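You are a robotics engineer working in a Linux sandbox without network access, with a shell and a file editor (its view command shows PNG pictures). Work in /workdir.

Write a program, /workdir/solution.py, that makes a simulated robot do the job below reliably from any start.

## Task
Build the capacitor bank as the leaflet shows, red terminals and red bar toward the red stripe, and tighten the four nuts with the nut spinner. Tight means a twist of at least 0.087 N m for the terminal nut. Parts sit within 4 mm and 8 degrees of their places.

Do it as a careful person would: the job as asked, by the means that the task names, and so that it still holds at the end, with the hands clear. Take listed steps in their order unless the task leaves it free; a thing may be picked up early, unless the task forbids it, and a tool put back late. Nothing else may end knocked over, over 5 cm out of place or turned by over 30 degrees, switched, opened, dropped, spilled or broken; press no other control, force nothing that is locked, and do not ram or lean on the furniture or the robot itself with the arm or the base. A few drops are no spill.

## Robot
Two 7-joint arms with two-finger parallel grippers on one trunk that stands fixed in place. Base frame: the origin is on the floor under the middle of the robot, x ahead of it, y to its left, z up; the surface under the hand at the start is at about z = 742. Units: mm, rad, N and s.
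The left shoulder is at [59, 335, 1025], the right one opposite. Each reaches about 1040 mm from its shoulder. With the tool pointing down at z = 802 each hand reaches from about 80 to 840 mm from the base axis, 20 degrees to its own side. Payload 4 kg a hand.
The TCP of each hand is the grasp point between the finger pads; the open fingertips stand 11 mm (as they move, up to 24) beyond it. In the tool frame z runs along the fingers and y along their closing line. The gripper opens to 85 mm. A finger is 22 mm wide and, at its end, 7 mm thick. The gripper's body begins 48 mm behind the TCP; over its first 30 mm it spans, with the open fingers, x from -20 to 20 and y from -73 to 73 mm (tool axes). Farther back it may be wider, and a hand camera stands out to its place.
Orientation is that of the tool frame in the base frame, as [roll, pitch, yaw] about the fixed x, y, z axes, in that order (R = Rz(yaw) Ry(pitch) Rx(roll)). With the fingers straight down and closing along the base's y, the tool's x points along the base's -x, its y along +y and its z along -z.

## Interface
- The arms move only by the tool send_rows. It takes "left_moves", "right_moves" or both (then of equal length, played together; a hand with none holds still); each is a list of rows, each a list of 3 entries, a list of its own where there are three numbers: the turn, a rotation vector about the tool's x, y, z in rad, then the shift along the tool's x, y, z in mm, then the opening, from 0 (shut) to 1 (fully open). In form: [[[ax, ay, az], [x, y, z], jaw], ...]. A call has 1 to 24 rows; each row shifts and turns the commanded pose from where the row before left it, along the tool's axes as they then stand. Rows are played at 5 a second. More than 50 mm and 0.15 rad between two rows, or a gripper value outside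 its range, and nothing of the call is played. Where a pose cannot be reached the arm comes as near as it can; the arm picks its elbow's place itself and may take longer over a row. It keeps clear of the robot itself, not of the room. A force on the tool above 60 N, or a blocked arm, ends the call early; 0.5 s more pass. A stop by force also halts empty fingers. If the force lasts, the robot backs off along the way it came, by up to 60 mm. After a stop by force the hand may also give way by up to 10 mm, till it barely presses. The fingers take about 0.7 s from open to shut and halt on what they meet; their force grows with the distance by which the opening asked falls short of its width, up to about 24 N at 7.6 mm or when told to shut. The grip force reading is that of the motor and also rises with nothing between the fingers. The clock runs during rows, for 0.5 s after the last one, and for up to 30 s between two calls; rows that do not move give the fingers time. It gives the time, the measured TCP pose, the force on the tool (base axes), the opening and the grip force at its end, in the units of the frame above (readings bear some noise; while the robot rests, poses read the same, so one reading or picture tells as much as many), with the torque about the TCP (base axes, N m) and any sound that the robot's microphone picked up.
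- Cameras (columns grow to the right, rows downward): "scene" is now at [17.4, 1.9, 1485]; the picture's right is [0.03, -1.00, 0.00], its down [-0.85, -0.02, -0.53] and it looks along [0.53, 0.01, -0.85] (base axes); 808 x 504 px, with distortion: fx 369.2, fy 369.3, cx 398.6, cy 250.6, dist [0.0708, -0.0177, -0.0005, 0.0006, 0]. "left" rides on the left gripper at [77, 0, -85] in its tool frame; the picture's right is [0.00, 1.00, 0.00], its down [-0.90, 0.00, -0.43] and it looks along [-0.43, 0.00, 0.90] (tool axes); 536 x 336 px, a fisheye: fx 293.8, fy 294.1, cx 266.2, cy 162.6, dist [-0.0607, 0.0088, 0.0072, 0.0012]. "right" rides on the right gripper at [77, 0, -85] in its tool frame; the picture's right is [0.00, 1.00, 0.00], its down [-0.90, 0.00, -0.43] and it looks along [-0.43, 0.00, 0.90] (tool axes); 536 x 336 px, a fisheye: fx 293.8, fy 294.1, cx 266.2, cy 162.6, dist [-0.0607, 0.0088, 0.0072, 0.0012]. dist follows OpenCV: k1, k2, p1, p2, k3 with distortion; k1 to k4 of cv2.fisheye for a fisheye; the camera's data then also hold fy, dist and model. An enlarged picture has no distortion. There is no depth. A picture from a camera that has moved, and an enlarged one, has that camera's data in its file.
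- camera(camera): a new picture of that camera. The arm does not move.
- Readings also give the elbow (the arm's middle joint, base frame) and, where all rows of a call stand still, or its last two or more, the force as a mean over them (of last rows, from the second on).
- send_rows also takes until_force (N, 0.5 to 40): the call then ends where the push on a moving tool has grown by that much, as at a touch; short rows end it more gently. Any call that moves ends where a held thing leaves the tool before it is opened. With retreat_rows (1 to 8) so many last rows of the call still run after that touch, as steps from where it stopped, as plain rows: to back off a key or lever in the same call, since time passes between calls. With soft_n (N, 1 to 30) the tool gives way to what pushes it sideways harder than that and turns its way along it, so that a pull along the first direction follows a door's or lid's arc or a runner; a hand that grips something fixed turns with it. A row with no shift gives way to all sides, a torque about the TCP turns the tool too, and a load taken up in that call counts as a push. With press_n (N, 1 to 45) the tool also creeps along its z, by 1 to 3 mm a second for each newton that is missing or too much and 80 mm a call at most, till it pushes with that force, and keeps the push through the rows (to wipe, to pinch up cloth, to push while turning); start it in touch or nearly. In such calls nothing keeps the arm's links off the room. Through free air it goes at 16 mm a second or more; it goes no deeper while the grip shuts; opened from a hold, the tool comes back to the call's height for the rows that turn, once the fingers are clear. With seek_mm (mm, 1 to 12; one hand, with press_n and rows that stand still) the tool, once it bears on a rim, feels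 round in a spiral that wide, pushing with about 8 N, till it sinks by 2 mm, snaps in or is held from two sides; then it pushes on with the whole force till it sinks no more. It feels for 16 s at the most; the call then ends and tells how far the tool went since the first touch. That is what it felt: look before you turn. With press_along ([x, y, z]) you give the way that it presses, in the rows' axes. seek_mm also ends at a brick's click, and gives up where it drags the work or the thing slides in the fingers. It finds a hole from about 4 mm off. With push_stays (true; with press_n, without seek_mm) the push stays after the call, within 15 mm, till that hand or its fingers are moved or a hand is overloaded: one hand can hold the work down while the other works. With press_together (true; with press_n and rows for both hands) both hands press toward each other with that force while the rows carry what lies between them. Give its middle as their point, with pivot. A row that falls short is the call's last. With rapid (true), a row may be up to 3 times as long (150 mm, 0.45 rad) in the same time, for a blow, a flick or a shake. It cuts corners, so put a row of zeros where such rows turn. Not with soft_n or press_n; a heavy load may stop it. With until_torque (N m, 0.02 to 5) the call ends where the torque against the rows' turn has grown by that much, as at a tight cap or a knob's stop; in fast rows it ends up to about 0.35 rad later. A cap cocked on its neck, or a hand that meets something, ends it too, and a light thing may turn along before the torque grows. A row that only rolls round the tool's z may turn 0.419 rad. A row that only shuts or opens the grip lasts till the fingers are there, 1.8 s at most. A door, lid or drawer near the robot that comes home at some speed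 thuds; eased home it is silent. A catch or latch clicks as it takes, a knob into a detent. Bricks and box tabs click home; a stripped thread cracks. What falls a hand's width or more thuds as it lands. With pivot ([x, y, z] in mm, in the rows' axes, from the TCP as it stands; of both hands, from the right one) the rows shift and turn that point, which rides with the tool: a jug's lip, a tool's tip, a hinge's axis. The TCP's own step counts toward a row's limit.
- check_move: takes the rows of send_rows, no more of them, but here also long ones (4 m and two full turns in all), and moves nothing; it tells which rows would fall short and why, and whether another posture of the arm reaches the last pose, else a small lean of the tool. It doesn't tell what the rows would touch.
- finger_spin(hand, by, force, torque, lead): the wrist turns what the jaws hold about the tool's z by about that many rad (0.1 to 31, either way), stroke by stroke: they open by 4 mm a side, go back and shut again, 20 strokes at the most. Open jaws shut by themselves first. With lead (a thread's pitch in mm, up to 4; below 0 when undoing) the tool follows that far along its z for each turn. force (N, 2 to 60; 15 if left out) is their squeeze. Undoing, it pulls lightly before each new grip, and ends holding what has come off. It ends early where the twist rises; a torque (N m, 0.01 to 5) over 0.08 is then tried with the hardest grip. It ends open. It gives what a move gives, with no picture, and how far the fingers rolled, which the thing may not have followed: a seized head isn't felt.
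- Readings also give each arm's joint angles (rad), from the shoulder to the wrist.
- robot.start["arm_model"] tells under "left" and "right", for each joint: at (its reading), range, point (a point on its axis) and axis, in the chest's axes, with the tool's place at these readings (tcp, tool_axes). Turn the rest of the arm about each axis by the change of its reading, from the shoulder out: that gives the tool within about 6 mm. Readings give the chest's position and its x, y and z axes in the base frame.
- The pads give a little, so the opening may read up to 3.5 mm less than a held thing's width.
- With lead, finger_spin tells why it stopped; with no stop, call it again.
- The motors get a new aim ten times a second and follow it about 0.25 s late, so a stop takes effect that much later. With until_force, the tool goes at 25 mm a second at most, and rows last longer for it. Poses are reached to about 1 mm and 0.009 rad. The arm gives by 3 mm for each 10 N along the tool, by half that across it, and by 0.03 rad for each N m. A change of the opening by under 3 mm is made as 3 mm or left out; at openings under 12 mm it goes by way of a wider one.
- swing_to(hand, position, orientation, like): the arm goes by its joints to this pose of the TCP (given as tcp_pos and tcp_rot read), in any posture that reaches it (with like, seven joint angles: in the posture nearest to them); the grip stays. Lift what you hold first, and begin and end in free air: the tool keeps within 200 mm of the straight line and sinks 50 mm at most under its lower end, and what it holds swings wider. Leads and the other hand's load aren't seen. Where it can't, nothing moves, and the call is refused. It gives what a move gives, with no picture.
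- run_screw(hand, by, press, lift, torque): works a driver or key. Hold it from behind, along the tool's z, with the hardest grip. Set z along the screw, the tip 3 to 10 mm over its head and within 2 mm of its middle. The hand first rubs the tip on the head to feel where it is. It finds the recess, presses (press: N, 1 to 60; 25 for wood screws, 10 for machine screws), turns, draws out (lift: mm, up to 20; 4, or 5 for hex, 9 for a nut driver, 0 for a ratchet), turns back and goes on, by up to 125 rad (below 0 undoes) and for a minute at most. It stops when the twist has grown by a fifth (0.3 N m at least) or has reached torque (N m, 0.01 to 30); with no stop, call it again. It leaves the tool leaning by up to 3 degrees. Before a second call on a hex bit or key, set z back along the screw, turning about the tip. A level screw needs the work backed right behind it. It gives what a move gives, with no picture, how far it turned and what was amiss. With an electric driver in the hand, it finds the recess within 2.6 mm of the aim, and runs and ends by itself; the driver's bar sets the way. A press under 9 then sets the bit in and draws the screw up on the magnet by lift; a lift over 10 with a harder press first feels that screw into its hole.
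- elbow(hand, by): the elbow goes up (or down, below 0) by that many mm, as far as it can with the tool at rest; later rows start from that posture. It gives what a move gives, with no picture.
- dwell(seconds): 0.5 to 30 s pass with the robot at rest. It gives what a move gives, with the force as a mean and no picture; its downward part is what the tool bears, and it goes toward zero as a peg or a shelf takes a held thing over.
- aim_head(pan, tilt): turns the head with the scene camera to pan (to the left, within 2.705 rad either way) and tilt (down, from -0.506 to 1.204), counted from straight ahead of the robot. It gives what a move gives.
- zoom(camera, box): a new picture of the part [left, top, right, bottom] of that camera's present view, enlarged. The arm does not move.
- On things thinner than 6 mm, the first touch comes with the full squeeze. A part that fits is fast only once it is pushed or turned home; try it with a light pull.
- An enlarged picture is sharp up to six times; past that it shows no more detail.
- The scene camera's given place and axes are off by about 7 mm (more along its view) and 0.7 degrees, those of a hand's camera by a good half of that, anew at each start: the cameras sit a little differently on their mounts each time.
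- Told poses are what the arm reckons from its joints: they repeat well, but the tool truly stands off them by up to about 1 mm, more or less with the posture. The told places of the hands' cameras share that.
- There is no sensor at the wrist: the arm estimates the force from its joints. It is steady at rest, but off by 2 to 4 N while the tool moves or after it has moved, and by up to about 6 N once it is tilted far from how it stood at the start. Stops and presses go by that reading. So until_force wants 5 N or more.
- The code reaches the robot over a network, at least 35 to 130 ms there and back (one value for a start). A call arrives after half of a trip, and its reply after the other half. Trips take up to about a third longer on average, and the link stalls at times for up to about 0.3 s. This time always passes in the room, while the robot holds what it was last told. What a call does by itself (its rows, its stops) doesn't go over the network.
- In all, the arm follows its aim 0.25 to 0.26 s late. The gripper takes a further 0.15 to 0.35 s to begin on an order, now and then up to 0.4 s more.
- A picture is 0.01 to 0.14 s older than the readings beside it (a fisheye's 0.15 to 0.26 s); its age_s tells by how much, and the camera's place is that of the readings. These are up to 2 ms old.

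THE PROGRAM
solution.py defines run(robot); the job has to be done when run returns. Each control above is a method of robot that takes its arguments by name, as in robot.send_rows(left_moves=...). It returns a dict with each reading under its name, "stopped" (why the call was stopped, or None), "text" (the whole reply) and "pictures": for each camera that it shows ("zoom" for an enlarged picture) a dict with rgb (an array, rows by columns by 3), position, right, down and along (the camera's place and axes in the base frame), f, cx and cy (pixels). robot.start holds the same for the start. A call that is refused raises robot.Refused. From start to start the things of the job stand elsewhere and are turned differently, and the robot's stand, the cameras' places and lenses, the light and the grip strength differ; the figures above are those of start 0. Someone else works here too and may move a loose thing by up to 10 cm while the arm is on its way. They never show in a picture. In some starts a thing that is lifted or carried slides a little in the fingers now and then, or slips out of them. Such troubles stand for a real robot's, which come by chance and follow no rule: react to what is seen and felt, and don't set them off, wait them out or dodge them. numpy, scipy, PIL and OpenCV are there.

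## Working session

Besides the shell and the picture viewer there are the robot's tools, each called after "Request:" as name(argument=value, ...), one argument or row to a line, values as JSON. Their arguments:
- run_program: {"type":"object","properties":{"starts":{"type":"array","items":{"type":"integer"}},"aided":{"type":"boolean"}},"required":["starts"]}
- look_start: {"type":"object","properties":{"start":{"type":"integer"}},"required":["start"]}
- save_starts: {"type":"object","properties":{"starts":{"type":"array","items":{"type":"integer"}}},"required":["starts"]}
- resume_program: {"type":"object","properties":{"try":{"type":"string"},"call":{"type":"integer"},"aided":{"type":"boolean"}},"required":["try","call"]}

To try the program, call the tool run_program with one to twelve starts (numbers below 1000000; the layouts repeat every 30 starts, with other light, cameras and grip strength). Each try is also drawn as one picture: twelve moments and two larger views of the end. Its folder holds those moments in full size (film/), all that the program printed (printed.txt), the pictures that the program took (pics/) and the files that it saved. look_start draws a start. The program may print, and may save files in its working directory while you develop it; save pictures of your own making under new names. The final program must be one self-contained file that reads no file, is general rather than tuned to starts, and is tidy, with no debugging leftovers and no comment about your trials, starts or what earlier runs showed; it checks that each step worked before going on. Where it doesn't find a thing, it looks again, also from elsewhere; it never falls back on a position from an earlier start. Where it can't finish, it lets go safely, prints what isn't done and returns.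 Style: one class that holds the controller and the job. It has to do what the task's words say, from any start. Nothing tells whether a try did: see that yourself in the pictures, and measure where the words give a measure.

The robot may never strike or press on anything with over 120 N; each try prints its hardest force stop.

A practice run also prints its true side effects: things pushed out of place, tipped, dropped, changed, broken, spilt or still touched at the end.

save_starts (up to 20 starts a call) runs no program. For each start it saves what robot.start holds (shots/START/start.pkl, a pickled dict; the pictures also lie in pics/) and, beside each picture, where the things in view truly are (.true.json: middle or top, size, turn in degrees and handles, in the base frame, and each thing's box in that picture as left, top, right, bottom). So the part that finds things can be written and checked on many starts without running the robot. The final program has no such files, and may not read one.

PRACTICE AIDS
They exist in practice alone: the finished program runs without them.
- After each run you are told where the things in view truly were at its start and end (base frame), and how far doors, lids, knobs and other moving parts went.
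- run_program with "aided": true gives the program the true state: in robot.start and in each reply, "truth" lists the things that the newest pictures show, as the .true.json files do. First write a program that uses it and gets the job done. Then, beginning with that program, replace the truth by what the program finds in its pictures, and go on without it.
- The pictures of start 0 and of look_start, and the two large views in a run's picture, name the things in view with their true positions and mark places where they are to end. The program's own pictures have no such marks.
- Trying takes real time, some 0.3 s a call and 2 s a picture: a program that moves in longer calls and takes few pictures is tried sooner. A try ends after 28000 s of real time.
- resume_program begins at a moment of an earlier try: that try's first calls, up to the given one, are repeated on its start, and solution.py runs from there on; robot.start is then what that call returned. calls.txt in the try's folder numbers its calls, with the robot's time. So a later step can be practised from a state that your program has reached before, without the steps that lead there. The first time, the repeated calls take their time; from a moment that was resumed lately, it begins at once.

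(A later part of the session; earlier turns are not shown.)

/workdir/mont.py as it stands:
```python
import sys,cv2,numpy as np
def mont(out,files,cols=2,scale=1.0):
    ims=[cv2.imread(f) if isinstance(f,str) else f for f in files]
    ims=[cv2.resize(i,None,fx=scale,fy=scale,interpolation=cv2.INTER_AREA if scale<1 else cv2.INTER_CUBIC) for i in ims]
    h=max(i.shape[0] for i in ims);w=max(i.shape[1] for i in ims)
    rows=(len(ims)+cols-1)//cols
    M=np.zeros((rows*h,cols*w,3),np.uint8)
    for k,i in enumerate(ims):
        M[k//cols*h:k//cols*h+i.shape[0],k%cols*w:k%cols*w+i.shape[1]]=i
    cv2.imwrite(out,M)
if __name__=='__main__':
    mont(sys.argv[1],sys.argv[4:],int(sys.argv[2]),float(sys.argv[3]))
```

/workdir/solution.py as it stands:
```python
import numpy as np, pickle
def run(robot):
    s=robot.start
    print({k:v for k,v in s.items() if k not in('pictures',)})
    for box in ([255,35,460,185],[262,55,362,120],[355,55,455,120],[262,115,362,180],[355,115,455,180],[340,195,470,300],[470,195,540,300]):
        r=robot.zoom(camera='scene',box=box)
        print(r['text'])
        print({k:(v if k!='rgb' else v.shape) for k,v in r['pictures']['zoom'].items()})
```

View /tmp/a.png

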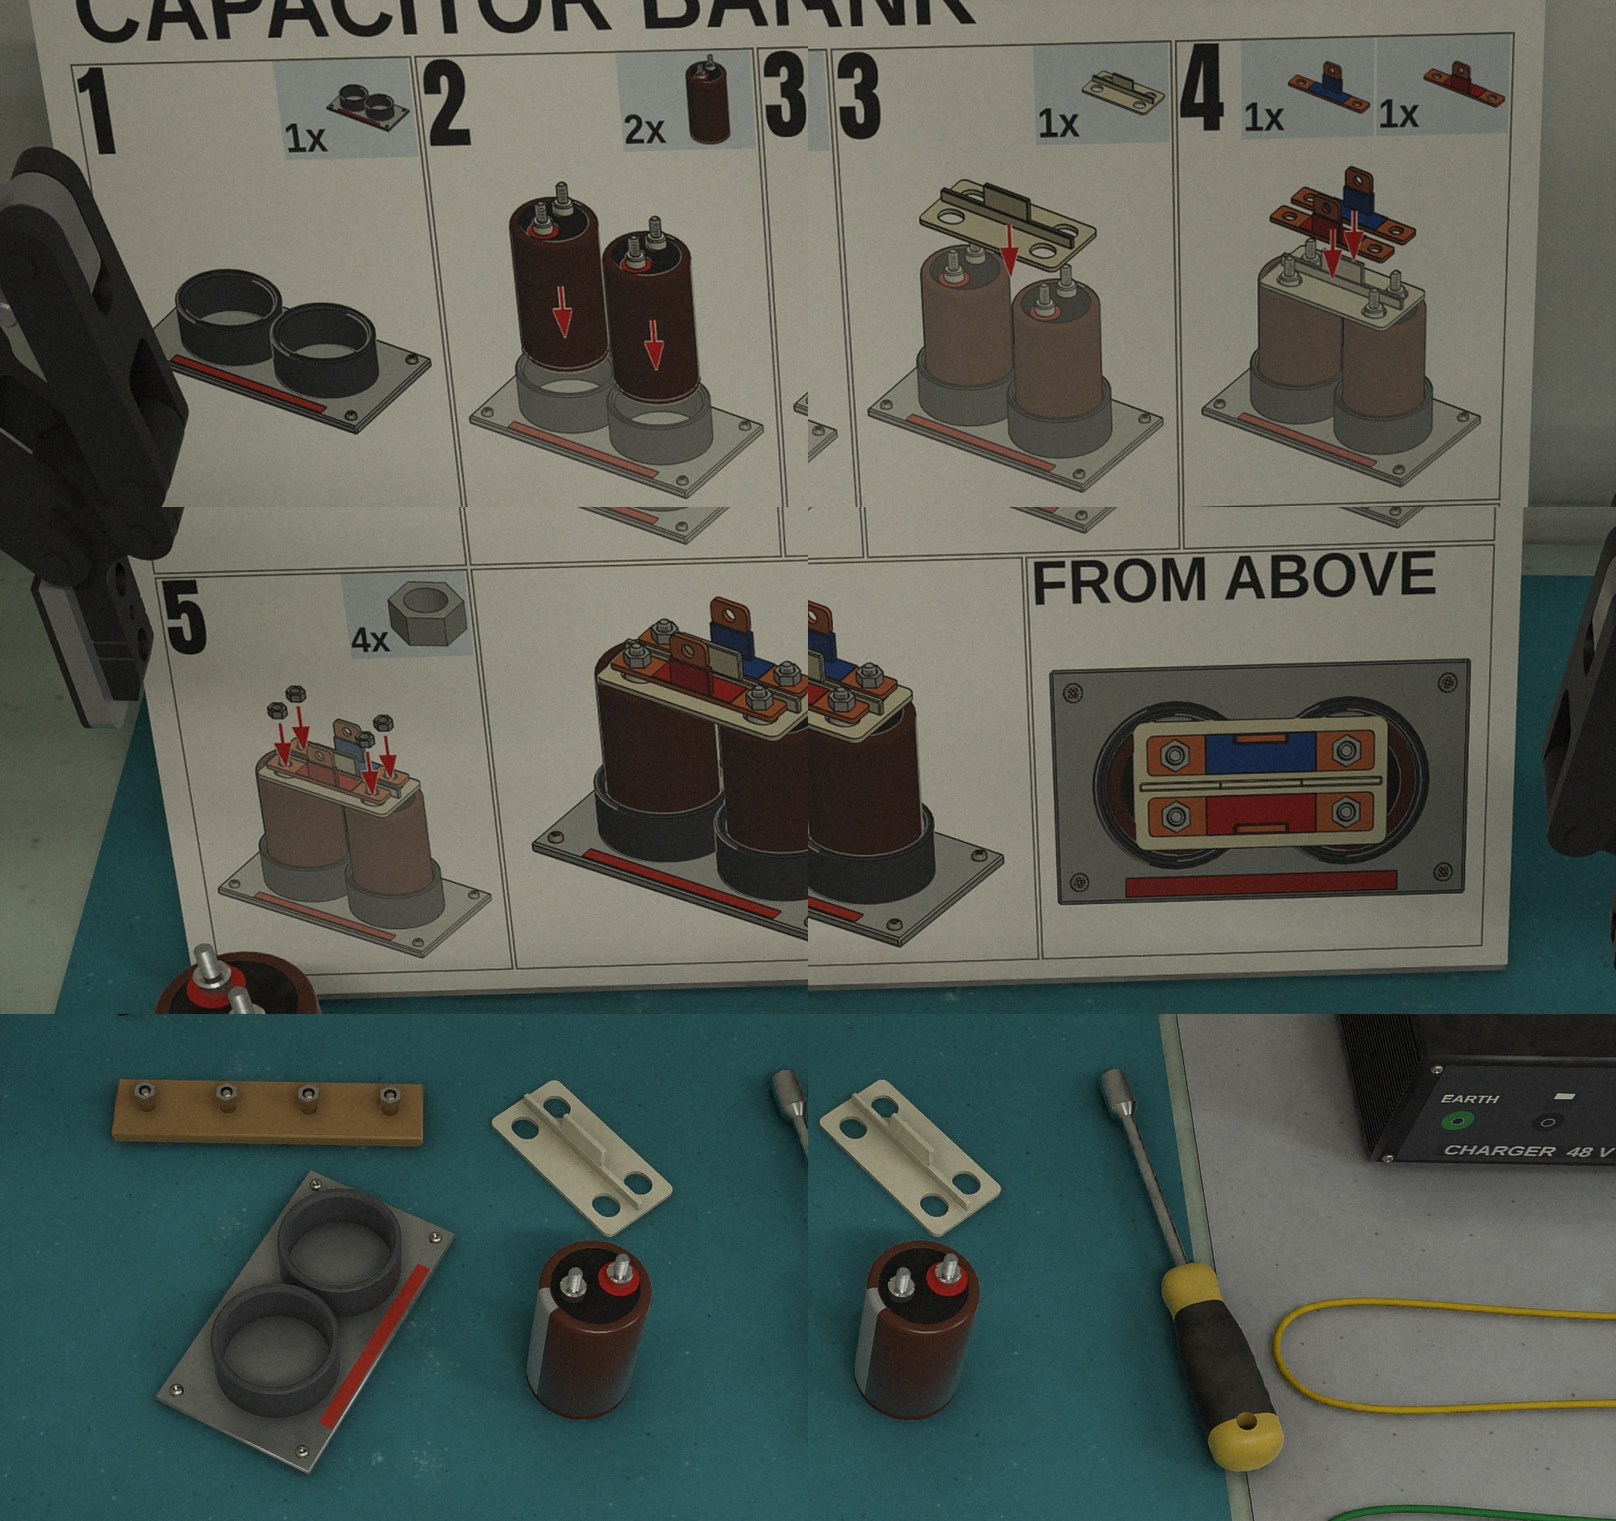

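```bash
cd /workdir; python3 - <<'E'
import json,pickle,cv2
from mont import mont
for s in range(15):
    d=pickle.load(open(f'shots/{s}/start.pkl','rb'))
    t=json.load(open(f'shots/{s}/pics/000_scene.true.json'))['things']
    print(s,'L',d['left_tcp_pos'],d['left_tcp_rot'],'R',d['right_tcp_pos'],d['right_tcp_rot'],d['head pan, tilt'],d['pictures']['scene']['position'],d['chest position'])
    print('   ',' | '.join(f"{x['name'].split()[0][:5]}{x['name'].split()[-1][:5]} {[int(v) for v in x['centre']]} {x.get('yaw')}" for x in t if 'lead' not in x['name']))
mont('/tmp/a.png',[cv2.imread(f'shots/{s}/pics/000_scene.png')[20:400,130:680] for s in range(1,13)],3,1)
E
```

```text
0 L [477.9, 258.9, 1083.3] [-3.142, 0.0, -3.14] R [439.6, -135.2, 1050.0] [3.14, 0.002, 3.141] [0.026, 1.009] [  17.4    1.9 1485. ] [0.0, 0.0, 1024.7]
    capacplate [458, 44, 756] -27.0 | browncapac [624, 276, 790] 128.0 | browncapac [430, -85, 790] 20.0 | creambarri [557, -91, 753] -140.0 | redbar [663, 118, 755] 105.0 | bluebar [368, 235, 755] -158.0 | nutspinn [492, -218, 757] 10.0 | woodeholde [579, 70, 752] -90.0 | capacleafl [806, 117, 874] -86.0 | testecharg [682, -400, 786] -90.0
1 L [496.0, 397.7, 1039.1] [3.142, 0.0, -3.142] R [457.2, -47.5, 981.7] [3.141, 0.0, 3.142] [0.222, 1.072] [  11.2   15.2 1480.6] [0.1, -0.1, 1024.8]
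    capacplate [405, 76, 756] -100.0 | browncapac [432, 217, 790] 10.0 | browncapac [265, 259, 790] 57.0 | creambarri [484, 313, 753] -86.0 | redbar [277, 156, 755] 65.0 | bluebar [324, -80, 755] 133.0 | terminut [551, 65, 760] -84.0 | terminut [556, 23, 760] -84.0 | terminut [560, -18, 760] -84.0 | terminut [565, -60, 760] -84.0 | woodeholde [558, 3, 752] -84.0 | nutspinn [495, -202, 757] -7.0 | capacleafl [744, 23, 874] -86.0 | testecharg [632, -400, 786] -90.0
2 L [504.7, 371.8, 1041.3] [-3.141, 0.0, 3.142] R [375.9, -6.6, 1037.7] [3.14, 0.0, 3.141] [0.613, 0.974] [   6.1   43.6 1487.7] [0.0, -0.1, 1024.7]
    capacplate [399, 156, 756] 94.0 | browncapac [575, 232, 790] 165.0 | browncapac [361, 316, 790] -159.0 | creambarri [275, 126, 753] 67.0 | redbar [418, -23, 755] 11.0 | bluebar [490, -67, 755] 96.0 | terminut [531, 148, 760] -95.0 | terminut [527, 106, 760] -95.0 | terminut [524, 64, 760] -95.0 | terminut [520, 22, 760] -95.0 | nutspinn [334, -73, 757] 0.0 | woodeholde [525, 85, 752] -95.0 | capacleafl [754, 146, 874] -84.0
3 L [488.1, 239.4, 1028.8] [3.14, 0.0, 3.14] R [446.0, -111.2, 1065.8] [3.141, 0.002, 3.141] [0.003, 1.04] [1.5300e+01 3.0000e-01 1.4828e+03] [-0.3, 0.1, 1024.9]
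    capacplate [543, 170, 756] 159.0 | browncapac [338, -101, 790] -147.0 | browncapac [367, 200, 790] -5.0 | creambarri [578, -192, 753] 168.0 | redbar [436, -162, 755] 81.0 | bluebar [336, -18, 755] -165.0 | terminut [452, 45, 760] -75.0 | terminut [463, 5, 760] -75.0 | terminut [474, -36, 760] -75.0 | terminut [485, -76, 760] -75.0 | woodeholde [468, -16, 752] -75.0 | nutspinn [389, -275, 757] 4.0 | capacleafl [794, 10, 874] -95.0
4 L [549.3, 302.5, 990.1] [-3.141, 0.0, 3.141] R [434.7, -149.2, 1068.9] [-3.141, 0.0, -3.139] [0.045, 1.084] [  11.9    3.1 1479.7] [0.0, -0.0, 1024.7]
    capacplate [446, 252, 756] -111.0 | browncapac [325, 103, 790] -77.0 | browncapac [352, -97, 790] 126.0 | creambarri [446, -158, 753] 90.0 | redbar [578, -66, 755] 123.0 | bluebar [260, -126, 755] 91.0 | terminut [485, 47, 760] -91.0 | terminut [485, 5, 760] -91.0 | terminut [484, -37, 760] -91.0 | terminut [483, -79, 760] -91.0 | nutspinn [421, -260, 757] -5.0 | woodeholde [484, -16, 752] -91.0 | capacleafl [759, 32, 874] -89.0
5 L [499.9, 213.0, 1006.4] [3.141, 0.002, 3.141] R [490.1, -234.3, 984.5] [-3.14, -0.003, -3.14] [-0.337, 0.997] [  14.1  -24.6 1485.9] [0.0, 0.2, 1024.8]
    capacplate [401, -86, 756] -76.0 | browncapac [557, 9, 790] -108.0 | browncapac [516, -113, 790] -12.0 | creambarri [595, -201, 753] -14.0 | redbar [529, 118, 755] 172.0 | bluebar [379, -341, 755] 112.0 | terminut [638, 79, 760] -94.0 | terminut [635, 37, 760] -94.0 | terminut [633, -5, 760] -94.0 | terminut [630, -46, 760] -94.0 | nutspinn [564, -356, 757] 9.0 | woodeholde [634, 16, 752] -94.0 | capacleafl [857, 28, 874] -90.0 | testecharg [732, -550, 786] -90.0
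6 L [493.9, 226.2, 1008.5] [-3.14, 0.0, -3.141] R [509.8, -189.7, 1006.2] [3.142, 0.0, 3.14] [-0.168, 1.107] [   9.4  -11.1 1478.2] [0.0, -0.1, 1024.7]
    capacplate [400, 38, 756] -179.0 | browncapac [272, -121, 790] -65.0 | browncapac [264, 2, 790] -46.0 | creambarri [468, -121, 753] 84.0 | redbar [309, -191, 755] 161.0 | bluebar [403, -165, 755] -77.0 | terminut [564, 51, 760] -102.0 | terminut [555, 10, 760] -102.0 | terminut [546, -31, 760] -102.0 | terminut [538, -72, 760] -102.0 | nutspinn [344, -274, 757] 11.0 | woodeholde [551, -10, 752] -102.0 | capacleafl [740, -6, 874] -100.0 | testecharg [632, -500, 786] -90.0
7 L [478.2, 258.5, 1070.0] [-3.142, 0.0, -3.141] R [524.4, -141.3, 998.4] [3.138, 0.0, -3.14] [-0.014, 1.037] [ 1.5500e+01 -1.0000e+00  1.4831e+03] [0.0, -0.0, 1024.7]
    capacplate [369, 132, 756] -5.0 | browncapac [429, -34, 790] 99.0 | browncapac [560, 133, 790] -15.0 | creambarri [553, -172, 753] -51.0 | redbar [407, -160, 755] -65.0 | bluebar [334, -137, 755] 76.0 | terminut [579, 41, 760] -64.0 | terminut [597, 3, 760] -64.0 | terminut [634, -73, 760] -64.0 | nutspinn [516, -293, 757] -2.0 | woodeholde [606, -16, 752] -64.0 | capacleafl [797, -76, 874] -86.0 | testecharg [682, -500, 786] -90.0
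8 L [443.7, 313.8, 1075.5] [-3.141, 0.0, 3.141] R [453.1, -78.6, 1075.6] [3.142, 0.0, -3.142] [0.112, 1.084] [  11.6    7.6 1479.7] [-0.0, -0.0, 1024.7]
    capacplate [314, -8, 756] 23.0 | browncapac [312, 232, 790] -40.0 | browncapac [453, 26, 790] 89.0 | creambarri [467, -140, 753] -104.0 | redbar [435, 180, 755] 145.0 | bluebar [587, -49, 755] 125.0 | nutspinn [427, -228, 756] -3.0 | woodeholde [563, 131, 752] -52.0 | capacleafl [763, -25, 874] -90.0
9 L [434.0, 151.6, 1075.9] [-3.141, 0.0, -3.14] R [484.2, -246.5, 1023.0] [3.141, 0.0, -3.141] [0.105, 1.025] [  15.9    7.6 1483.9] [0.0, 0.1, 1024.9]
    capacplate [454, -51, 756] -92.0 | browncapac [550, 109, 790] -114.0 | browncapac [545, 210, 790] 54.0 | creambarri [538, -216, 753] 121.0 | redbar [445, -208, 755] -123.0 | bluebar [346, -120, 755] -4.0 | terminut [593, 40, 760] -86.0 | terminut [596, -2, 760] -86.0 | terminut [600, -44, 760] -86.0 | terminut [603, -85, 760] -86.0 | nutspinn [422, -323, 756] -4.0 | woodeholde [598, -23, 752] -86.0 | capacleafl [808, -116, 874] -88.0 | testecharg [682, -500, 786] -90.0
10 L [480.3, 254.0, 1033.1] [-3.141, 0.0, -3.14] R [492.6, -230.9, 994.8] [3.141, 0.002, 3.138] [0.147, 1.037] [  14.7   10.4 1483.1] [-0.2, 0.2, 1024.7]
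    capacplate [439, -58, 756] 91.0 | browncapac [508, 130, 790] 25.0 | browncapac [341, -89, 790] -98.0 | creambarri [618, -70, 753] -99.0 | redbar [366, 221, 755] -98.0 | bluebar [613, 74, 755] 122.0 | terminut [550, 59, 760] -91.0 | terminut [549, 17, 760] -91.0 | terminut [549, -25, 760] -91.0 | terminut [548, -67, 760] -91.0 | nutspinn [501, -252, 757] 16.0 | woodeholde [549, -4, 752] -91.0 | testecharg [682, -450, 786] -90.0 | capacleafl [793, 95, 874] -97.0
11 L [554.8, 292.4, 983.1] [3.142, 0.0, 3.142] R [476.5, -261.3, 1058.7] [-3.141, 0.002, -3.142] [-0.014, 1.019] [ 1.6700e+01 -1.0000e+00  1.4842e+03] [-0.1, 0.0, 1024.7]
    capacplate [476, -17, 756] -94.0 | browncapac [480, 173, 790] 164.0 | browncapac [650, 72, 790] 152.0 | creambarri [363, -222, 753] -13.0 | redbar [693, -32, 755] 83.0 | bluebar [358, -41, 755] -92.0 | terminut [577, 13, 760] -90.0 | terminut [577, -29, 760] -90.0 | terminut [577, -71, 760] -90.0 | terminut [577, -113, 760] -90.0 | nutspinn [555, -195, 757] 17.0 | woodeholde [577, -50, 752] -90.0 | testecharg [682, -500, 786] -90.0 | capacleafl [828, -115, 874] -88.0
12 L [528.4, 125.9, 996.1] [-3.142, 0.0, -3.141] R [468.8, -275.9, 1080.9] [-3.14, 0.0, -3.142] [-0.213, 1.065] [  11.9  -14.7 1481.1] [0.0, -0.1, 1024.9]
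    capacplate [415, -80, 756] -90.0 | browncapac [298, 2, 790] 115.0 | browncapac [466, 107, 790] 81.0 | creambarri [436, -241, 753] -77.0 | redbar [488, -117, 755] -94.0 | bluebar [269, -162, 755] 40.0 | terminut [544, 5, 760] -88.0 | terminut [545, -37, 760] -88.0 | terminut [546, -79, 760] -88.0 | terminut [547, -121, 760] -88.0 | woodeholde [545, -58, 752] -88.0 | nutspinn [451, -367, 757] 6.0 | capacleafl [698, -187, 874] -86.0 | testecharg [632, -550, 786] -90.0
13 L [489.4, 236.9, 1048.6] [3.141, 0.0, -3.142] R [523.8, -146.3, 988.1] [3.139, 0.002, 3.14] [0.066, 1.061] [  13.5    4.6 1481.2] [0.2, 0.0, 1024.8]
    capacplate [434, 52, 756] -93.0 | browncapac [418, 186, 790] 77.0 | browncapac [463, -147, 790] -149.0 | creambarri [293, 33, 753] 124.0 | redbar [586, -70, 755] 146.0 | bluebar [396, -147, 755] 79.0 | terminut [539, 168, 760] -79.0 | terminut [547, 127, 760] -79.0 | terminut [555, 86, 760] -79.0 | terminut [563, 44, 760] -79.0 | nutspinn [506, -262, 757] 13.0 | woodeholde [551, 106, 752] -79.0 | capacleafl [756, 58, 874] -94.0 | testecharg [632, -450, 786] -90.0
14 L [511.9, 183.0, 998.0] [3.141, 0.002, -3.14] R [512.0, -182.0, 999.6] [-3.142, 0.0, 3.142] [-0.007, 1.052] [ 1.4300e+01 -4.0000e-01  1.4819e+03] [-0.1, 0.1, 1024.8]
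    capacplate [315, 117, 756] -131.0 | browncapac [430, -215, 790] 70.0 | browncapac [473, 54, 790] -154.0 | creambarri [544, -243, 753] 19.0 | redbar [297, -150, 755] 18.0 | bluebar [468, -99, 755] 0.0 | terminut [599, 9, 760] -111.0 | terminut [584, -30, 760] -111.0 | terminut [569, -69, 760] -111.0 | terminut [553, -108, 760] -111.0 | woodeholde [576, -50, 752] -111.0 | capacleafl [760, -74, 874] -94.0 | nutspinn [354, -350, 757] -9.0 | testecharg [632, -550, 786] -90.0
```

View /tmp/a.png

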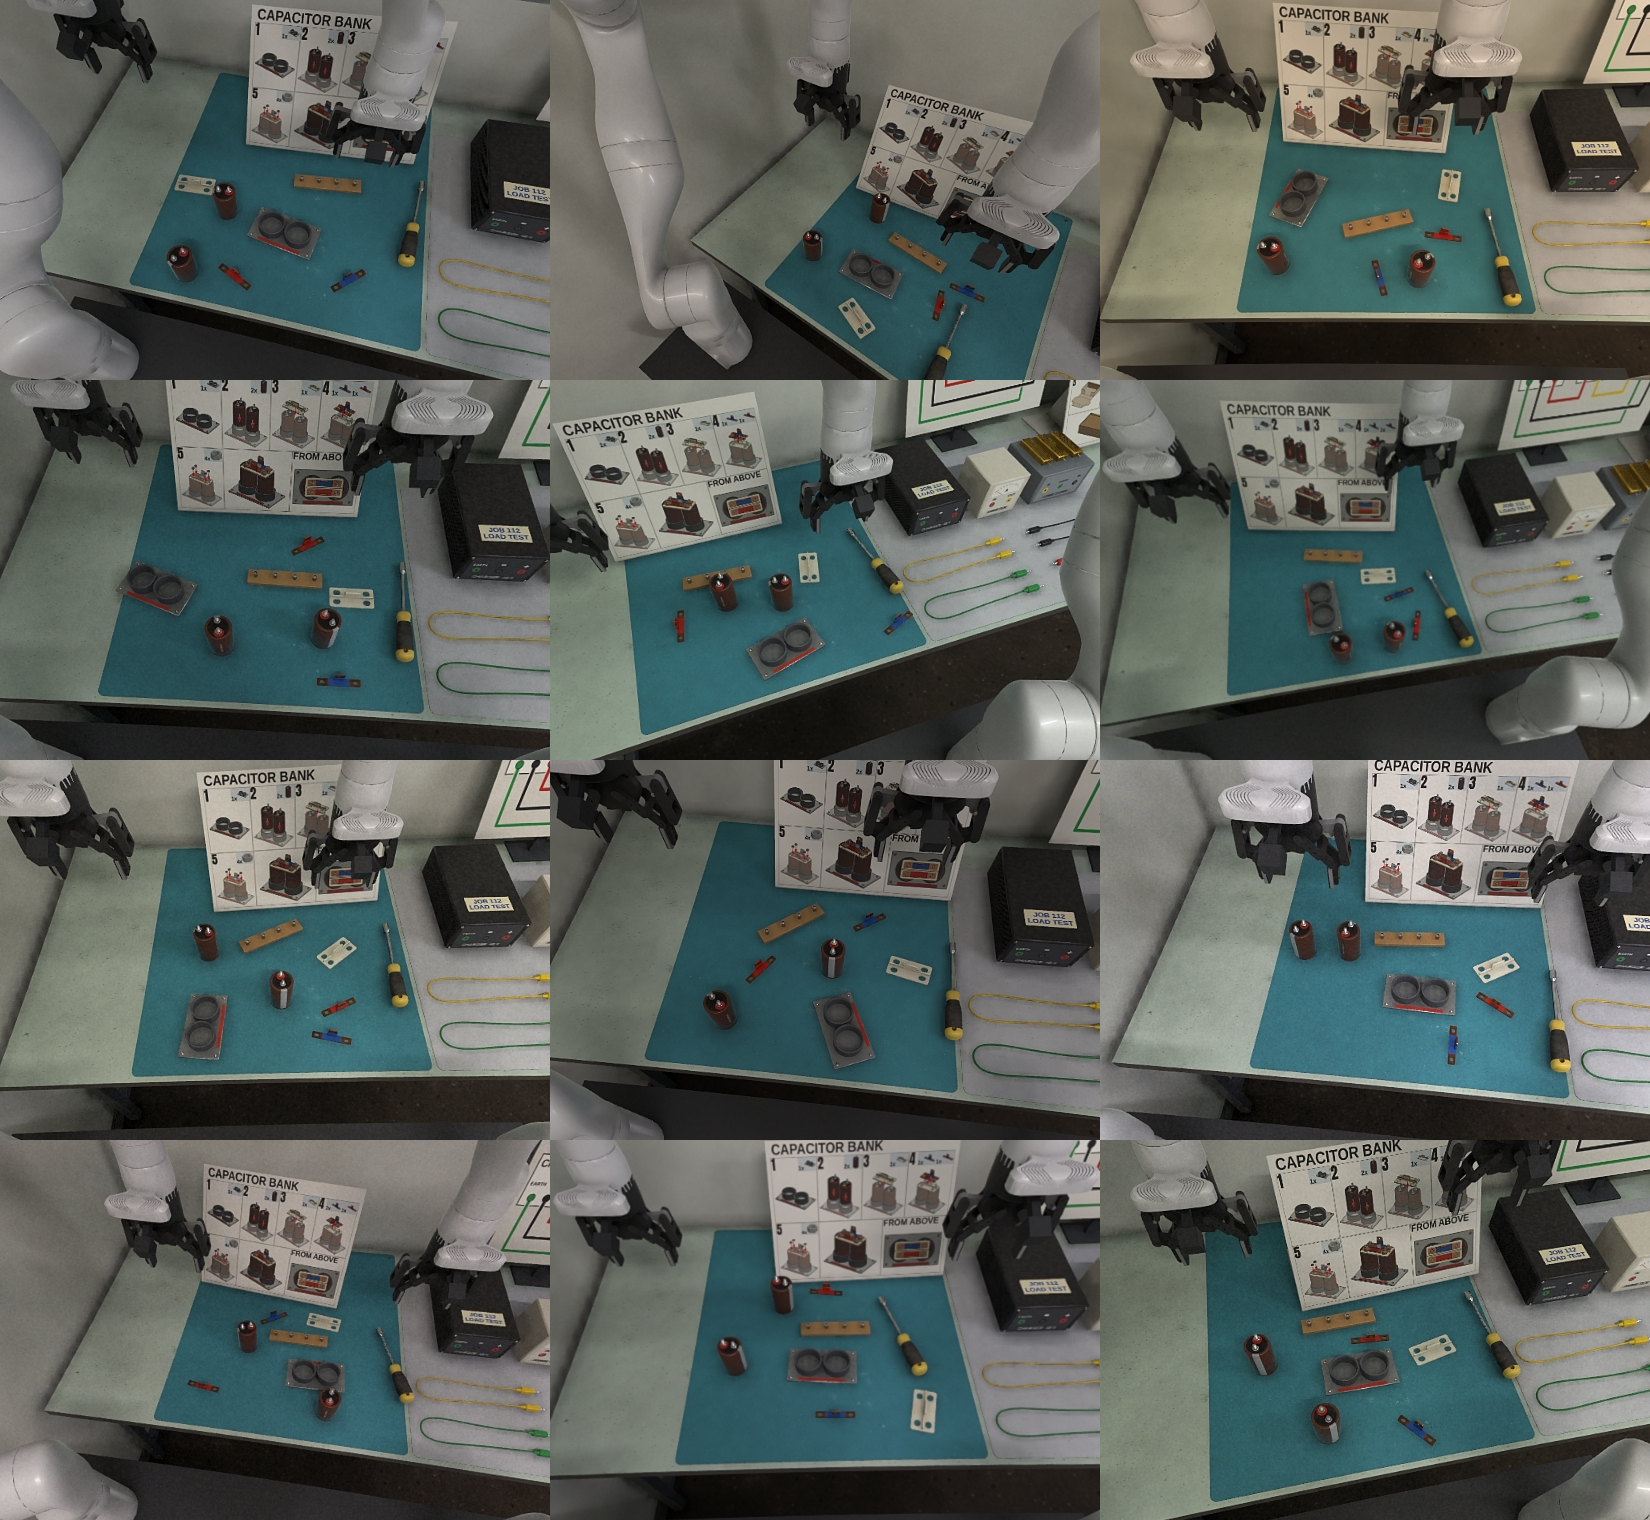

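```bash
cd /workdir; python3 - <<'E'
import json,pickle,numpy as np
from scipy.spatial.transform import Rotation as Ro
np.set_printoptions(precision=4,suppress=True,linewidth=200)
for s in range(15):
    d=pickle.load(open(f'shots/{s}/start.pkl','rb'))
    for h in('left','right'):
        R=Ro.from_euler('xyz',d[h+'_tcp_rot']).as_matrix();p=d['pictures'][h]
        print(s,h,(R.T@(p['position']-d[h+'_tcp_pos'])).round(1),R.T@p['right'],R.T@p['along'],p['f'],p['fy'],p['cx'],p['cy'],p['dist'],p['rgb'].shape,d[h+'_joint angles'][-1])
    p=d['pictures']['scene'];print('    ',p['f'],p['cx'],p['cy'],p['rgb'].shape,p.get('dist'))
print(d.keys(),p.keys())
print(json.load(open('shots/1/pics/000_right.true.json')))
E
cat runs/001_start0/calls.txt
```

```text
0 left [ 75.6  -0.2 -85.1] [-0.0016  1.      0.0005] [-0.4292 -0.0012  0.9032] 293.8 294.1 266.2 162.6 [-0.0607  0.0088  0.0072  0.0012] (336, 536, 3) 2.813
0 right [ 76.5  -0.1 -85.8] [-0.      1.      0.0009] [-0.4282 -0.0009  0.9038] 293.8 294.1 266.2 162.6 [-0.0607  0.0088  0.0072  0.0012] (336, 536, 3) 2.459
     369.2 398.6 250.6 (504, 808, 3) [ 0.0708 -0.0177 -0.0005  0.0006  0.    ]
1 left [ 77.8  -0.6 -85.2] [-0.0001  1.      0.0002] [-0.431  -0.0003  0.9023] 293.8 294.1 266.2 162.6 [-0.0607  0.0088  0.0072  0.0012] (336, 536, 3) -2.581
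1 right [ 77.2  -0.  -86. ] [-0.0003  1.      0.0008] [-0.4302 -0.0009  0.9027] 293.8 294.1 266.2 162.6 [-0.0607  0.0088  0.0072  0.0012] (336, 536, 3) 2.389
     374.4 398.6 250.6 (504, 808, 3) [ 0.0708 -0.0177 -0.0005  0.0006  0.    ]
2 left [ 77.4   1.2 -85.1] [ 0.0009  1.     -0.0012] [-0.4308  0.0014  0.9025] 293.8 294.1 266.2 162.6 [-0.0607  0.0088  0.0072  0.0012] (336, 536, 3) 2.562
2 right [ 76.9   0.3 -86. ] [ 0.0011  1.     -0.0006] [-0.4309  0.001   0.9024] 293.8 294.1 266.2 162.6 [-0.0607  0.0088  0.0072  0.0012] (336, 536, 3) 2.334
     308.9 398.6 250.6 (504, 808, 3) [ 0.0708 -0.0177 -0.0005  0.0006  0.    ]
3 left [ 77.6   0.8 -84.7] [-0.0016  1.      0.0006] [-0.429  -0.0013  0.9033] 293.8 294.1 266.2 162.6 [-0.0607  0.0088  0.0072  0.0012] (336, 536, 3) 2.759
3 right [ 76.5   0.1 -85.8] [-0.0001  1.      0.001 ] [-0.4283 -0.001   0.9037] 293.8 294.1 266.2 162.6 [-0.0607  0.0088  0.0072  0.0012] (336, 536, 3) 2.466
     373.7 398.6 250.6 (504, 808, 3) [ 0.0708 -0.0177 -0.0005  0.0006  0.    ]
4 left [ 78.3  -0.2 -85.1] [ 0.0012  1.     -0.0009] [-0.4306  0.0014  0.9026] 293.8 294.1 266.2 162.6 [-0.0607  0.0088  0.0072  0.0012] (336, 536, 3) 2.74
4 right [ 77.2   0.  -86.2] [-0.001   1.     -0.0012] [-0.4301  0.0006  0.9028] 293.8 294.1 266.2 162.6 [-0.0607  0.0088  0.0072  0.0012] (336, 536, 3) 2.471
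     407.1 398.6 250.6 (504, 808, 3) [ 0.0708 -0.0177 -0.0005  0.0006  0.    ]
5 left [ 76.3  -1.  -85.3] [-0.0005  1.      0.0005] [-0.4311 -0.0006  0.9023] 293.8 294.1 266.2 162.6 [-0.0607  0.0088  0.0072  0.0012] (336, 536, 3) 2.557
5 right [ 77.   -0.3 -85.7] [-0.0013  1.     -0.0015] [-0.4311  0.0009  0.9024] 293.8 294.1 266.2 162.6 [-0.0607  0.0088  0.0072  0.0012] (336, 536, 3) 2.564
     389.3 398.6 250.6 (504, 808, 3) [ 0.0708 -0.0177 -0.0005  0.0006  0.    ]
6 left [ 76.6  -1.1 -84.9] [-0.0013  1.     -0.0005] [-0.4309 -0.0001  0.9024] 293.8 294.1 266.2 162.6 [-0.0607  0.0088  0.0072  0.0012] (336, 536, 3) 2.679
6 right [ 76.4  -0.4 -86. ] [-0.0013  1.     -0.0015] [-0.4301  0.0008  0.9028] 293.8 294.1 266.2 162.6 [-0.0607  0.0088  0.0072  0.0012] (336, 536, 3) 2.457
     322.0 398.6 250.6 (504, 808, 3) [ 0.0708 -0.0177 -0.0005  0.0006  0.    ]
7 left [ 76.4   1.1 -85.1] [0.0003 1.     0.0003] [-0.4323 -0.0002  0.9017] 293.8 294.1 266.2 162.6 [-0.0607  0.0088  0.0072  0.0012] (336, 536, 3) 2.695
7 right [ 76.6   0.3 -85.7] [0.0004 1.     0.0002] [-0.4322  0.0001  0.9018] 293.8 294.1 266.2 162.6 [-0.0607  0.0088  0.0072  0.0012] (336, 536, 3) 2.459
     381.7 398.6 250.6 (504, 808, 3) [ 0.0708 -0.0177 -0.0005  0.0006  0.    ]
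8 left [ 76.3  -1.4 -85.1] [-0.      1.     -0.0002] [-0.4305  0.0001  0.9025] 293.8 294.1 266.2 162.6 [-0.0607  0.0088  0.0072  0.0012] (336, 536, 3) 2.628
8 right [ 76.8  -0.5 -85.9] [-0.0003  1.     -0.0004] [-0.4301  0.0002  0.9029] 293.8 294.1 266.2 162.6 [-0.0607  0.0088  0.0072  0.0012] (336, 536, 3) 2.466
     390.3 398.6 250.6 (504, 808, 3) [ 0.0708 -0.0177 -0.0005  0.0006  0.    ]
9 left [ 77.    1.1 -85. ] [ 0.      1.     -0.0013] [-0.429   0.0012  0.9033] 293.8 294.1 266.2 162.6 [-0.0607  0.0088  0.0072  0.0012] (336, 536, 3) 2.492
9 right [ 77.    0.5 -85.5] [ 0.0008  1.     -0.0008] [-0.4297  0.001   0.903 ] 293.8 294.1 266.2 162.6 [-0.0607  0.0088  0.0072  0.0012] (336, 536, 3) 2.442
     403.0 398.6 250.6 (504, 808, 3) [ 0.0708 -0.0177 -0.0005  0.0006  0.    ]
10 left [ 78.   -0.  -85.4] [-0.0006  1.     -0.0013] [-0.4296  0.001   0.9031] 293.8 294.1 266.2 162.6 [-0.0607  0.0088  0.0072  0.0012] (336, 536, 3) 2.567
10 right [ 77.2   0.1 -85.7] [0.0004 1.     0.0002] [-0.4295  0.      0.9031] 293.8 294.1 266.2 162.6 [-0.0607  0.0088  0.0072  0.0012] (336, 536, 3) 2.449
     325.7 398.6 250.6 (504, 808, 3) [ 0.0708 -0.0177 -0.0005  0.0006  0.    ]
11 left [ 76.4  -1.4 -85.3] [ 0.0001  1.     -0.0032] [-0.4305  0.0029  0.9026] 293.8 294.1 266.2 162.6 [-0.0607  0.0088  0.0072  0.0012] (336, 536, 3) 2.634
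11 right [ 76.6  -0.3 -86.1] [ 0.0009  1.     -0.0033] [-0.4294  0.0034  0.9032] 293.8 294.1 266.2 162.6 [-0.0607  0.0088  0.0072  0.0012] (336, 536, 3) 2.433
     390.7 398.6 250.6 (504, 808, 3) [ 0.0708 -0.0177 -0.0005  0.0006  0.    ]
12 left [ 75.7   0.8 -85.1] [-0.0022  1.      0.0015] [-0.4298 -0.0023  0.9029] 293.8 294.1 266.2 162.6 [-0.0607  0.0088  0.0072  0.0012] (336, 536, 3) 2.468
12 right [ 76.5   0.1 -86.2] [-0.0021  1.      0.0007] [-0.4304 -0.0016  0.9026] 293.8 294.1 266.2 162.6 [-0.0607  0.0088  0.0072  0.0012] (336, 536, 3) 2.532
     407.9 398.6 250.6 (504, 808, 3) [ 0.0708 -0.0177 -0.0005  0.0006  0.    ]
13 left [ 78.2  -0.7 -85.3] [0.0003 1.     0.0001] [-0.4309  0.      0.9024] 293.8 294.1 266.2 162.6 [-0.0607  0.0088  0.0072  0.0012] (336, 536, 3) 2.77
13 right [ 77.3   0.3 -86.1] [0.0002 1.     0.0008] [-0.4294 -0.0006  0.9032] 293.8 294.1 266.2 162.6 [-0.0607  0.0088  0.0072  0.0012] (336, 536, 3) 2.538
     304.3 398.6 250.6 (504, 808, 3) [ 0.0708 -0.0177 -0.0005  0.0006  0.    ]
14 left [ 75.5   1.  -85.2] [-0.0007  1.      0.002 ] [-0.4308 -0.0021  0.9025] 293.8 294.1 266.2 162.6 [-0.0607  0.0088  0.0072  0.0012] (336, 536, 3) 2.52
14 right [ 76.4   0.2 -86.1] [0.0001 1.     0.0003] [-0.4313 -0.0002  0.9022] 293.8 294.1 266.2 162.6 [-0.0607  0.0088  0.0072  0.0012] (336, 536, 3) 2.48
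     332.7 398.6 250.6 (504, 808, 3) [ 0.0708 -0.0177 -0.0005  0.0006  0.    ]
dict_keys(['stopped', 'text', 't', 'left_tcp_pos', 'left_tcp_rot', 'left_force', 'left_wrist_torque', 'left_width', 'left_grasp_force', 'left_joint angles', 'left_elbow', 'right_tcp_pos', 'right_tcp_rot', 'right_force', 'right_wrist_torque', 'right_width', 'right_grasp_force', 'right_joint angles', 'right_elbow', 'chest position', 'chest axes', 'head pan, tilt', 'pictures', 'arm_model']) dict_keys(['position', 'right', 'down', 'along', 'f', 'cx', 'cy', 'fy', 'dist', 'model', 'age_s', 'rgb'])
{'time_s': 0.0, 'things': [{'name': 'capacitor clamp plate', 'centre': [405.0, 76.0, 756.0], 'size': [150.0, 84.0, 29.0], 'yaw': -100.0, 'tilt': 0, 'foot_top_z': [742.0, 771.0], 'box': [301, 6, 441, 110]}, {'name': 'brown stud capacitor', 'centre': [432.0, 217.0, 790.0], 'size': [50.0, 50.0, 96.0], 'yaw': 10.0, 'tilt': 0, 'foot_top_z': [742.0, 838.0], 'box': [446, 71, 516, 132]}, {'name': 'brown stud capacitor', 'centre': [265.0, 259.0, 790.0], 'size': [50.0, 50.0, 96.0], 'yaw': 57.0, 'tilt': 0, 'foot_top_z': [742.0, 838.0], 'box': [453, -73, 563, 36]}, {'name': 'cream insulating barrier', 'centre': [484.0, 313.0, 753.0], 'size': [92.0, 46.0, 22.0], 'yaw': -86.0, 'tilt': 0, 'foot_top_z': [742.0, 764.0], 'box': [475, 113, 518, 149]}, {'name': 'red bus bar', 'centre': [277.0, 156.0, 755.0], 'size': [82.0, 14.0, 27.0], 'yaw': 65.0, 'tilt': 0, 'foot_top_z': [742.0, 769.0], 'box': [402, -53, 460, -3]}, {'name': 'blue bus bar', 'centre': [324.0, -80.0, 755.0], 'size': [82.0, 14.0, 27.0], 'yaw': 133.0, 'tilt': 0, 'foot_top_z': [742.0, 769.0], 'box': [204, -43, 269, 14]}, {'name': 'terminal nut', 'centre': [551.0, 65.0, 760.0], 'size': [10.0, 12.0, 5.0], 'yaw': -84.0, 'tilt': 0, 'foot_top_z': [758.0, 762.0], 'box':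 [353, 174, 362, 185]}, {'name': 'terminal nut', 'centre': [556.0, 23.0, 760.0], 'size': [10.0, 12.0, 5.0], 'yaw': -84.0, 'tilt': 0, 'foot_top_z': [758.0, 762.0], 'box': [320, 179, 329, 188]}, {'name': 'terminal nut', 'centre': [560.0, -18.0, 760.0], 'size': [10.0, 12.0, 5.0], 'yaw': -84.0, 'tilt': 0, 'foot_top_z': [758.0, 762.0]}, {'name': 'terminal nut', 'centre': [565.0, -60.0, 760.0], 'size': [10.0, 12.0, 5.0], 'yaw': -84.0, 'tilt': 0, 'foot_top_z': [758.0, 762.0], 'box': [251, 186, 261, 195]}, {'name': 'wooden peg holder', 'centre': [558.0, 3.0, 752.0], 'size': [160.0, 36.0, 20.0], 'yaw': -84.0, 'tilt': 0, 'foot_top_z': [742.0, 762.0], 'box': [240, 160, 368, 199]}, {'name': 'nut spinner', 'centre': [495.0, -202.0, 757.0], 'size': [229.0, 34.0, 30.0], 'yaw': -7.0, 'tilt': 0, 'foot_top_z': [742.0, 772.0], 'handles': [[427.0, -194.0, 756.0]], 'box': [117, 38, 158, 214]}, {'name': 'capacitor bank leaflet', 'centre': [744.0, 23.0, 874.0], 'size': [420.0, 193.0, 265.0], 'yaw': -86.0, 'tilt': 0, 'foot_top_z': [742.0, 1007.0], 'box': [148, 208, 513, 432]}, {'name': 'yellow test lead', 'centre': [395.0, -373.0, 744.0], 'corners': [[377.0, -269.0, 743.0], [372.0, -496.0, 748.0], [417.0, -496.0, 748.0], [412.0, -269.0, 743.0]], 'top_z': 748.0, 'box': [-15, 35, 100, 107]}, {'name': 'green test lead', 'centre': [285.0, -373.0, 744.0], 'corners': [[267.0, -269.0, 743.0], [262.0, -496.0, 748.0], [307.0, -496.0, 748.0], [302.0, -269.0, 743.0]], 'top_z': 748.0, 'box': [-27, -47, 102, 48]}, {'name': 'tested charger', 'centre': [632.0, -400.0, 786.0], 'size': [150.0, 255.0, 89.0], 'yaw': -90.0, 'tilt': 0, 'foot_top_z': [742.0, 831.0], 'box': [-19, 142, 117, 310]}]}
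1 0.1 s zoom
2 0.2 s zoom
3 0.3 s zoom
4 0.3 s zoom
5 0.4 s zoom
6 0.5 s zoom
7 0.6 s zoom
```

```bash
cd /workdir; mkdir -p dev; cat > dev/base.py <<'E'
import numpy as np, pickle, cv2, time
from scipy.spatial.transform import Rotation as Ro
np.set_printoptions(precision=3,suppress=True,linewidth=200)
def rz(a): return Ro.from_rotvec([0,0,a]).as_matrix()
def rx(a): return Ro.from_rotvec([a,0,0]).as_matrix()
def ry(a): return Ro.from_rotvec([0,a,0]).as_matrix()
DOWN=np.diag([-1.,1,-1])
class B:
    def __init__(s,robot):
        s.r=robot; s.last=robot.start; s.log=[]; s.jaw={h:min(1,s.last[h+'_width']/85) for h in('left','right')}
    def call(s,name,**k):
        t=time.time()
        r=getattr(s.r,name)(**k)
        if 'left_tcp_pos' in r and 'right_tcp_pos' in r: s.last=r
        s.dt=time.time()-t
        return r
    def pose(s,h): return np.array(s.last[h+'_tcp_pos']),Ro.from_euler('xyz',s.last[h+'_tcp_rot']).as_matrix()
    def rows(s,h,p,R,jaw=None,step=40,turn=.12,start=None):
        p0,R0=start or s.pose(h); p=np.array(p,float)
        if jaw is None: jaw=s.jaw[h]
        rv=Ro.from_matrix(R0.T@R).as_rotvec()
        n=int(max(1,np.ceil(np.linalg.norm(p-p0)/step),np.ceil(np.linalg.norm(rv)/turn)))
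        out=[];Rc=R0
        for i in range(n):
            out.append([list(rv/n),list(Rc.T@(p-p0)/n),jaw]); Rc=Rc@Ro.from_rotvec(rv/n).as_matrix()
        return [[[float(x) for x in a],[float(x) for x in b],float(c)] for a,b,c in out]
    def move(s,h,p,R=None,jaw=None,step=40,turn=.12,**k):
        if R is None: R=s.pose(h)[1]
        rows=s.rows(h,p,R,jaw,step,turn)
        if jaw is not None: s.jaw[h]=jaw
        for i in range(0,len(rows),24):
            r=s.call('send_rows',**{h+'_moves':rows[i:i+24]},**k)
            if r['stopped']: print('STOP',r['stopped']);break
        q,Q=s.pose(h)
        print('move',h,np.array(p),'err',q-p,Ro.from_matrix(R.T@Q).as_rotvec(),'F',r[h+'_force'],'w',r[h+'_width'],'q7',r[h+'_joint angles'][-1],'t',r['t'],'dt %.1f'%s.dt,list(r.get('pictures',{})))
        return r
    def zoom(s,cam,box,tag=''):
        r=s.call('zoom',camera=cam,box=[float(b) for b in box]);p=r['pictures']['zoom']
        s.log.append(dict(tag=tag,cam=cam,pic=p,last={k:v for k,v in s.last.items() if k not in('pictures','text')},truth=r.get('truth')))
        return p
    def zoom_at(s,h,P,w=90,tag=''):
        p,R=s.pose(h)
        d=R.T@(np.array(P)-p)-[77,0,-85]
        c=np.array([d[1],d@[-.903,0,-.43],d@[-.43,0,.903]])
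        th=np.arctan2(np.hypot(c[0],c[1]),c[2]);u=c[:2]/max(1e-9,np.hypot(c[0],c[1]))*th*(1-.0607*th*th)*294+[266.2,162.6]
        hh=w*336/536
        u[0]=np.clip(u[0],w/2,536-w/2);u[1]=np.clip(u[1],hh/2,336-hh/2)
        return s.zoom(h,[u[0]-w/2,u[1]-hh/2,u[0]+w/2,u[1]+hh/2],tag)
    def save(s,n='log.pkl'): pickle.dump(s.log,open(n,'wb'))
E
cat > dev/e1.py <<'E'
def run(robot):
    b=B(robot)
    T={}
    for t in robot.start['truth']: T.setdefault(t['name'],t)
    r=b.move('left',[400,420,1050],DOWN)
    print(r['text']); print(r.keys())
    h='right'
    for n,z,w in(('cream insulating barrier',745,200),('red bus bar',745,200),('blue bus bar',745,200),('terminal nut',760,110),('capacitor clamp plate',750,300)):
        c=np.array(T[n]['centre']);c[2]=z
        for yaw in(0,1.2):
            R=rz(yaw)@DOWN
            p=c+[0,0,135]+R@[25,0,0]
            b.move(h,p,R)
            b.zoom_at(h,c,w,n)
    b.save()
E
cat dev/base.py dev/e1.py > solution.py
```

```text
(no output)
```

Request:
run_program(
  starts=[1],
  aided=true,
)

```text
start 1: the program ran to its end; ended at 28 s after 21 calls; force stops 0; side effects: none; picture: runs/003_start1/film.png
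truly, at the start (base frame, mm): capacitor clamp plate middle [405.0, 76.0, 756.0], turned -100.0 degrees; brown stud capacitor middle [432.0, 217.0, 790.0], turned 10.0 degrees; brown stud capacitor middle [265.0, 259.0, 790.0], turned 57.0 degrees; cream insulating barrier middle [484.0, 313.0, 753.0], turned -86.0 degrees; red bus bar middle [277.0, 156.0, 755.0], turned 65.0 degrees; blue bus bar middle [324.0, -80.0, 755.0], turned 133.0 degrees; terminal nut middle [551.0, 65.0, 760.0], turned -84.0 degrees; terminal nut middle [556.0, 23.0, 760.0], turned -84.0 degrees; terminal nut middle [560.0, -18.0, 760.0], turned -84.0 degrees; terminal nut middle [565.0, -60.0, 760.0], turned -84.0 degrees; wooden peg holder middle [558.0, 3.0, 752.0], turned -84.0 degrees; nut spinner middle [495.0, -202.0, 757.0], turned -7.0 degrees; capacitor bank leaflet middle [744.0, 23.0, 874.0], turned -86.0 degrees; yellow test lead middle [395.0, -373.0, 744.0]; green test lead middle [285.0, -373.0, 744.0]; tested charger middle [632.0, -400.0, 786.0], turned -90.0 degrees
truly, at the end (base frame, mm): capacitor clamp plate middle [405.0, 76.0, 756.0], turned -100.0 degrees; brown stud capacitor middle [432.0, 217.0, 790.0], turned 10.0 degrees; brown stud capacitor middle [265.0, 259.0, 790.0], turned 57.0 degrees; cream insulating barrier middle [484.0, 313.0, 753.0], turned -86.0 degrees; red bus bar middle [277.0, 156.0, 755.0], turned 65.0 degrees; blue bus bar middle [324.0, -80.0, 755.0], turned 133.0 degrees; terminal nut middle [551.0, 65.0, 760.0], turned -84.0 degrees; terminal nut middle [556.0, 23.0, 760.0], turned -84.0 degrees; terminal nut middle [560.0, -18.0, 760.0], turned -84.0 degrees; terminal nut middle [565.0, -60.0, 760.0], turned -84.0 degrees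; wooden peg holder middle [558.0, 3.0, 752.0], turned -84.0 degrees; nut spinner middle [495.0, -202.0, 757.0], turned -7.0 degrees; capacitor bank leaflet middle [744.0, 23.0, 874.0], turned -86.0 degrees; yellow test lead middle [395.0, -373.0, 744.0]
ot: [-3.138, 0.005, 3.142]
left_force: [0.4, -0.4, -1.2]
left_wrist_torque: [0.13, 0.03, 0.03]
left_width: 85.1
left_grasp_force: 0.2
left_joint angles: [0.74, 0.183, 1.203, 1.756, -0.182, 1.319, -2.641]
left_elbow: [127.0, 281.2, 1437.1]
right_tcp_pos: [457.3, -47.5, 981.7]
right_tcp_rot: [3.141, 0.0, 3.142]
right_force: [-1.7, -0.5, -0.6]
right_wrist_torque: [0.08, -0.26, 0.01]
right_width: 85.1
right_grasp_force: 0.0
right_joint angles: [0.41, 0.499, -0.326, 1.436, 0.162, 1.23, 2.389]
right_elbow: [246.0, -255.1, 1394.9]
left joints allow a turn about the tool's z of: [5.76, -1.396]
chest position: [0.1, -0.1, 1024.8]
chest axes: [[1.0, 0.0, 0.0001], [0.0, 1.0, 0.0], [-0.0001, 0.0, 1.0]]
head pan, tilt: [0.222, 1.072]
dict_keys(['stopped', 'text', 't', 'left_tcp_pos', 'left_tcp_rot', 'left_force', 'left_wrist_torque', 'left_width', 'left_grasp_force', 'left_joint angles', 'left_elbow', 'right_tcp_pos', 'right_tcp_rot', 'right_force', 'right_wrist_torque', 'right_width', 'right_grasp_force', 'right_joint angles', 'right_elbow', "left joints allow a turn about the tool's z of", 'chest position', 'chest axes', 'head pan, tilt', 'truth', 'pictures'])
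move right [459. 313. 880.] err [ -0.7 -49.8  13.1] [-0.004 -0.003 -0.002] F [-1.0, 0.5, -2.1] w 85.1 q7 2.155 t 4.0 dt 3.3 []
move right [474.941 289.699 880.   ] err [-15.141 -24.099  10.5  ] [-0.003 -0.013  1.023] F [0.3, 0.6, -1.3] w 85.1 q7 2.335 t 5.5 dt 2.2 []
move right [252. 156. 880.] err [ 0.  -0.9  1.2] [-0.002 -0.002 -0.004] F [-1.3, 1.1, 0.6] w 85.1 q7 1.803 t 8.2 dt 3.4 []
move right [267.941 132.699 880.   ] err [ 0.359  0.301 -0.8  ] [-0.001  0.002 -0.001] F [-1.7, -0.6, -1.0] w 85.1 q7 2.855 t 10.9 dt 3.4 []
move right [299. -80. 880.] err [-0.5  0.   1.1] [-0.004 -0.002  0.002] F [-0.8, -0.9, 0.1] w 85.1 q7 2.178 t 13.7 dt 3.9 []
move right [ 314.941 -103.301  880.   ] err [ 0.059  0.001 -0.9  ] [-0.004  0.007 -0.003] F [-0.4, 1.5, -0.6] w 85.1 q7 3.058 t 16.5 dt 3.5 []
move right [526.  65. 895.] err [ 0.9 -0.5  0.9] [-0.     0.005  0.005] F [0.0, -0.9, -2.6] w 85.1 q7 2.176 t 19.4 dt 3.7 []
move right [541.941  41.699 895.   ] err [ 0.259 -0.199  0.8  ] [ 0.004 -0.002  0.   ] F [-1.3, 0.8, -0.9] w 85.1 q7 3.061 t 22.6 dt 4.3 []
move right [380.  76. 885.] err [-1.  -0.5 -1.4] [ 0.004 -0.002 -0.002] F [-2.1, -0.7, -1.7] w 85.1 q7 1.424 t 25.2 dt 3.5 []
move right [395.941  52.699 885.   ] err [-0.041  0.401 -0.3  ] [ 0.002 -0.002 -0.005] F [-1.8, -0.8, -1.7] w 85.1 q7 2.608 t 27.8 dt 3.5 []
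```

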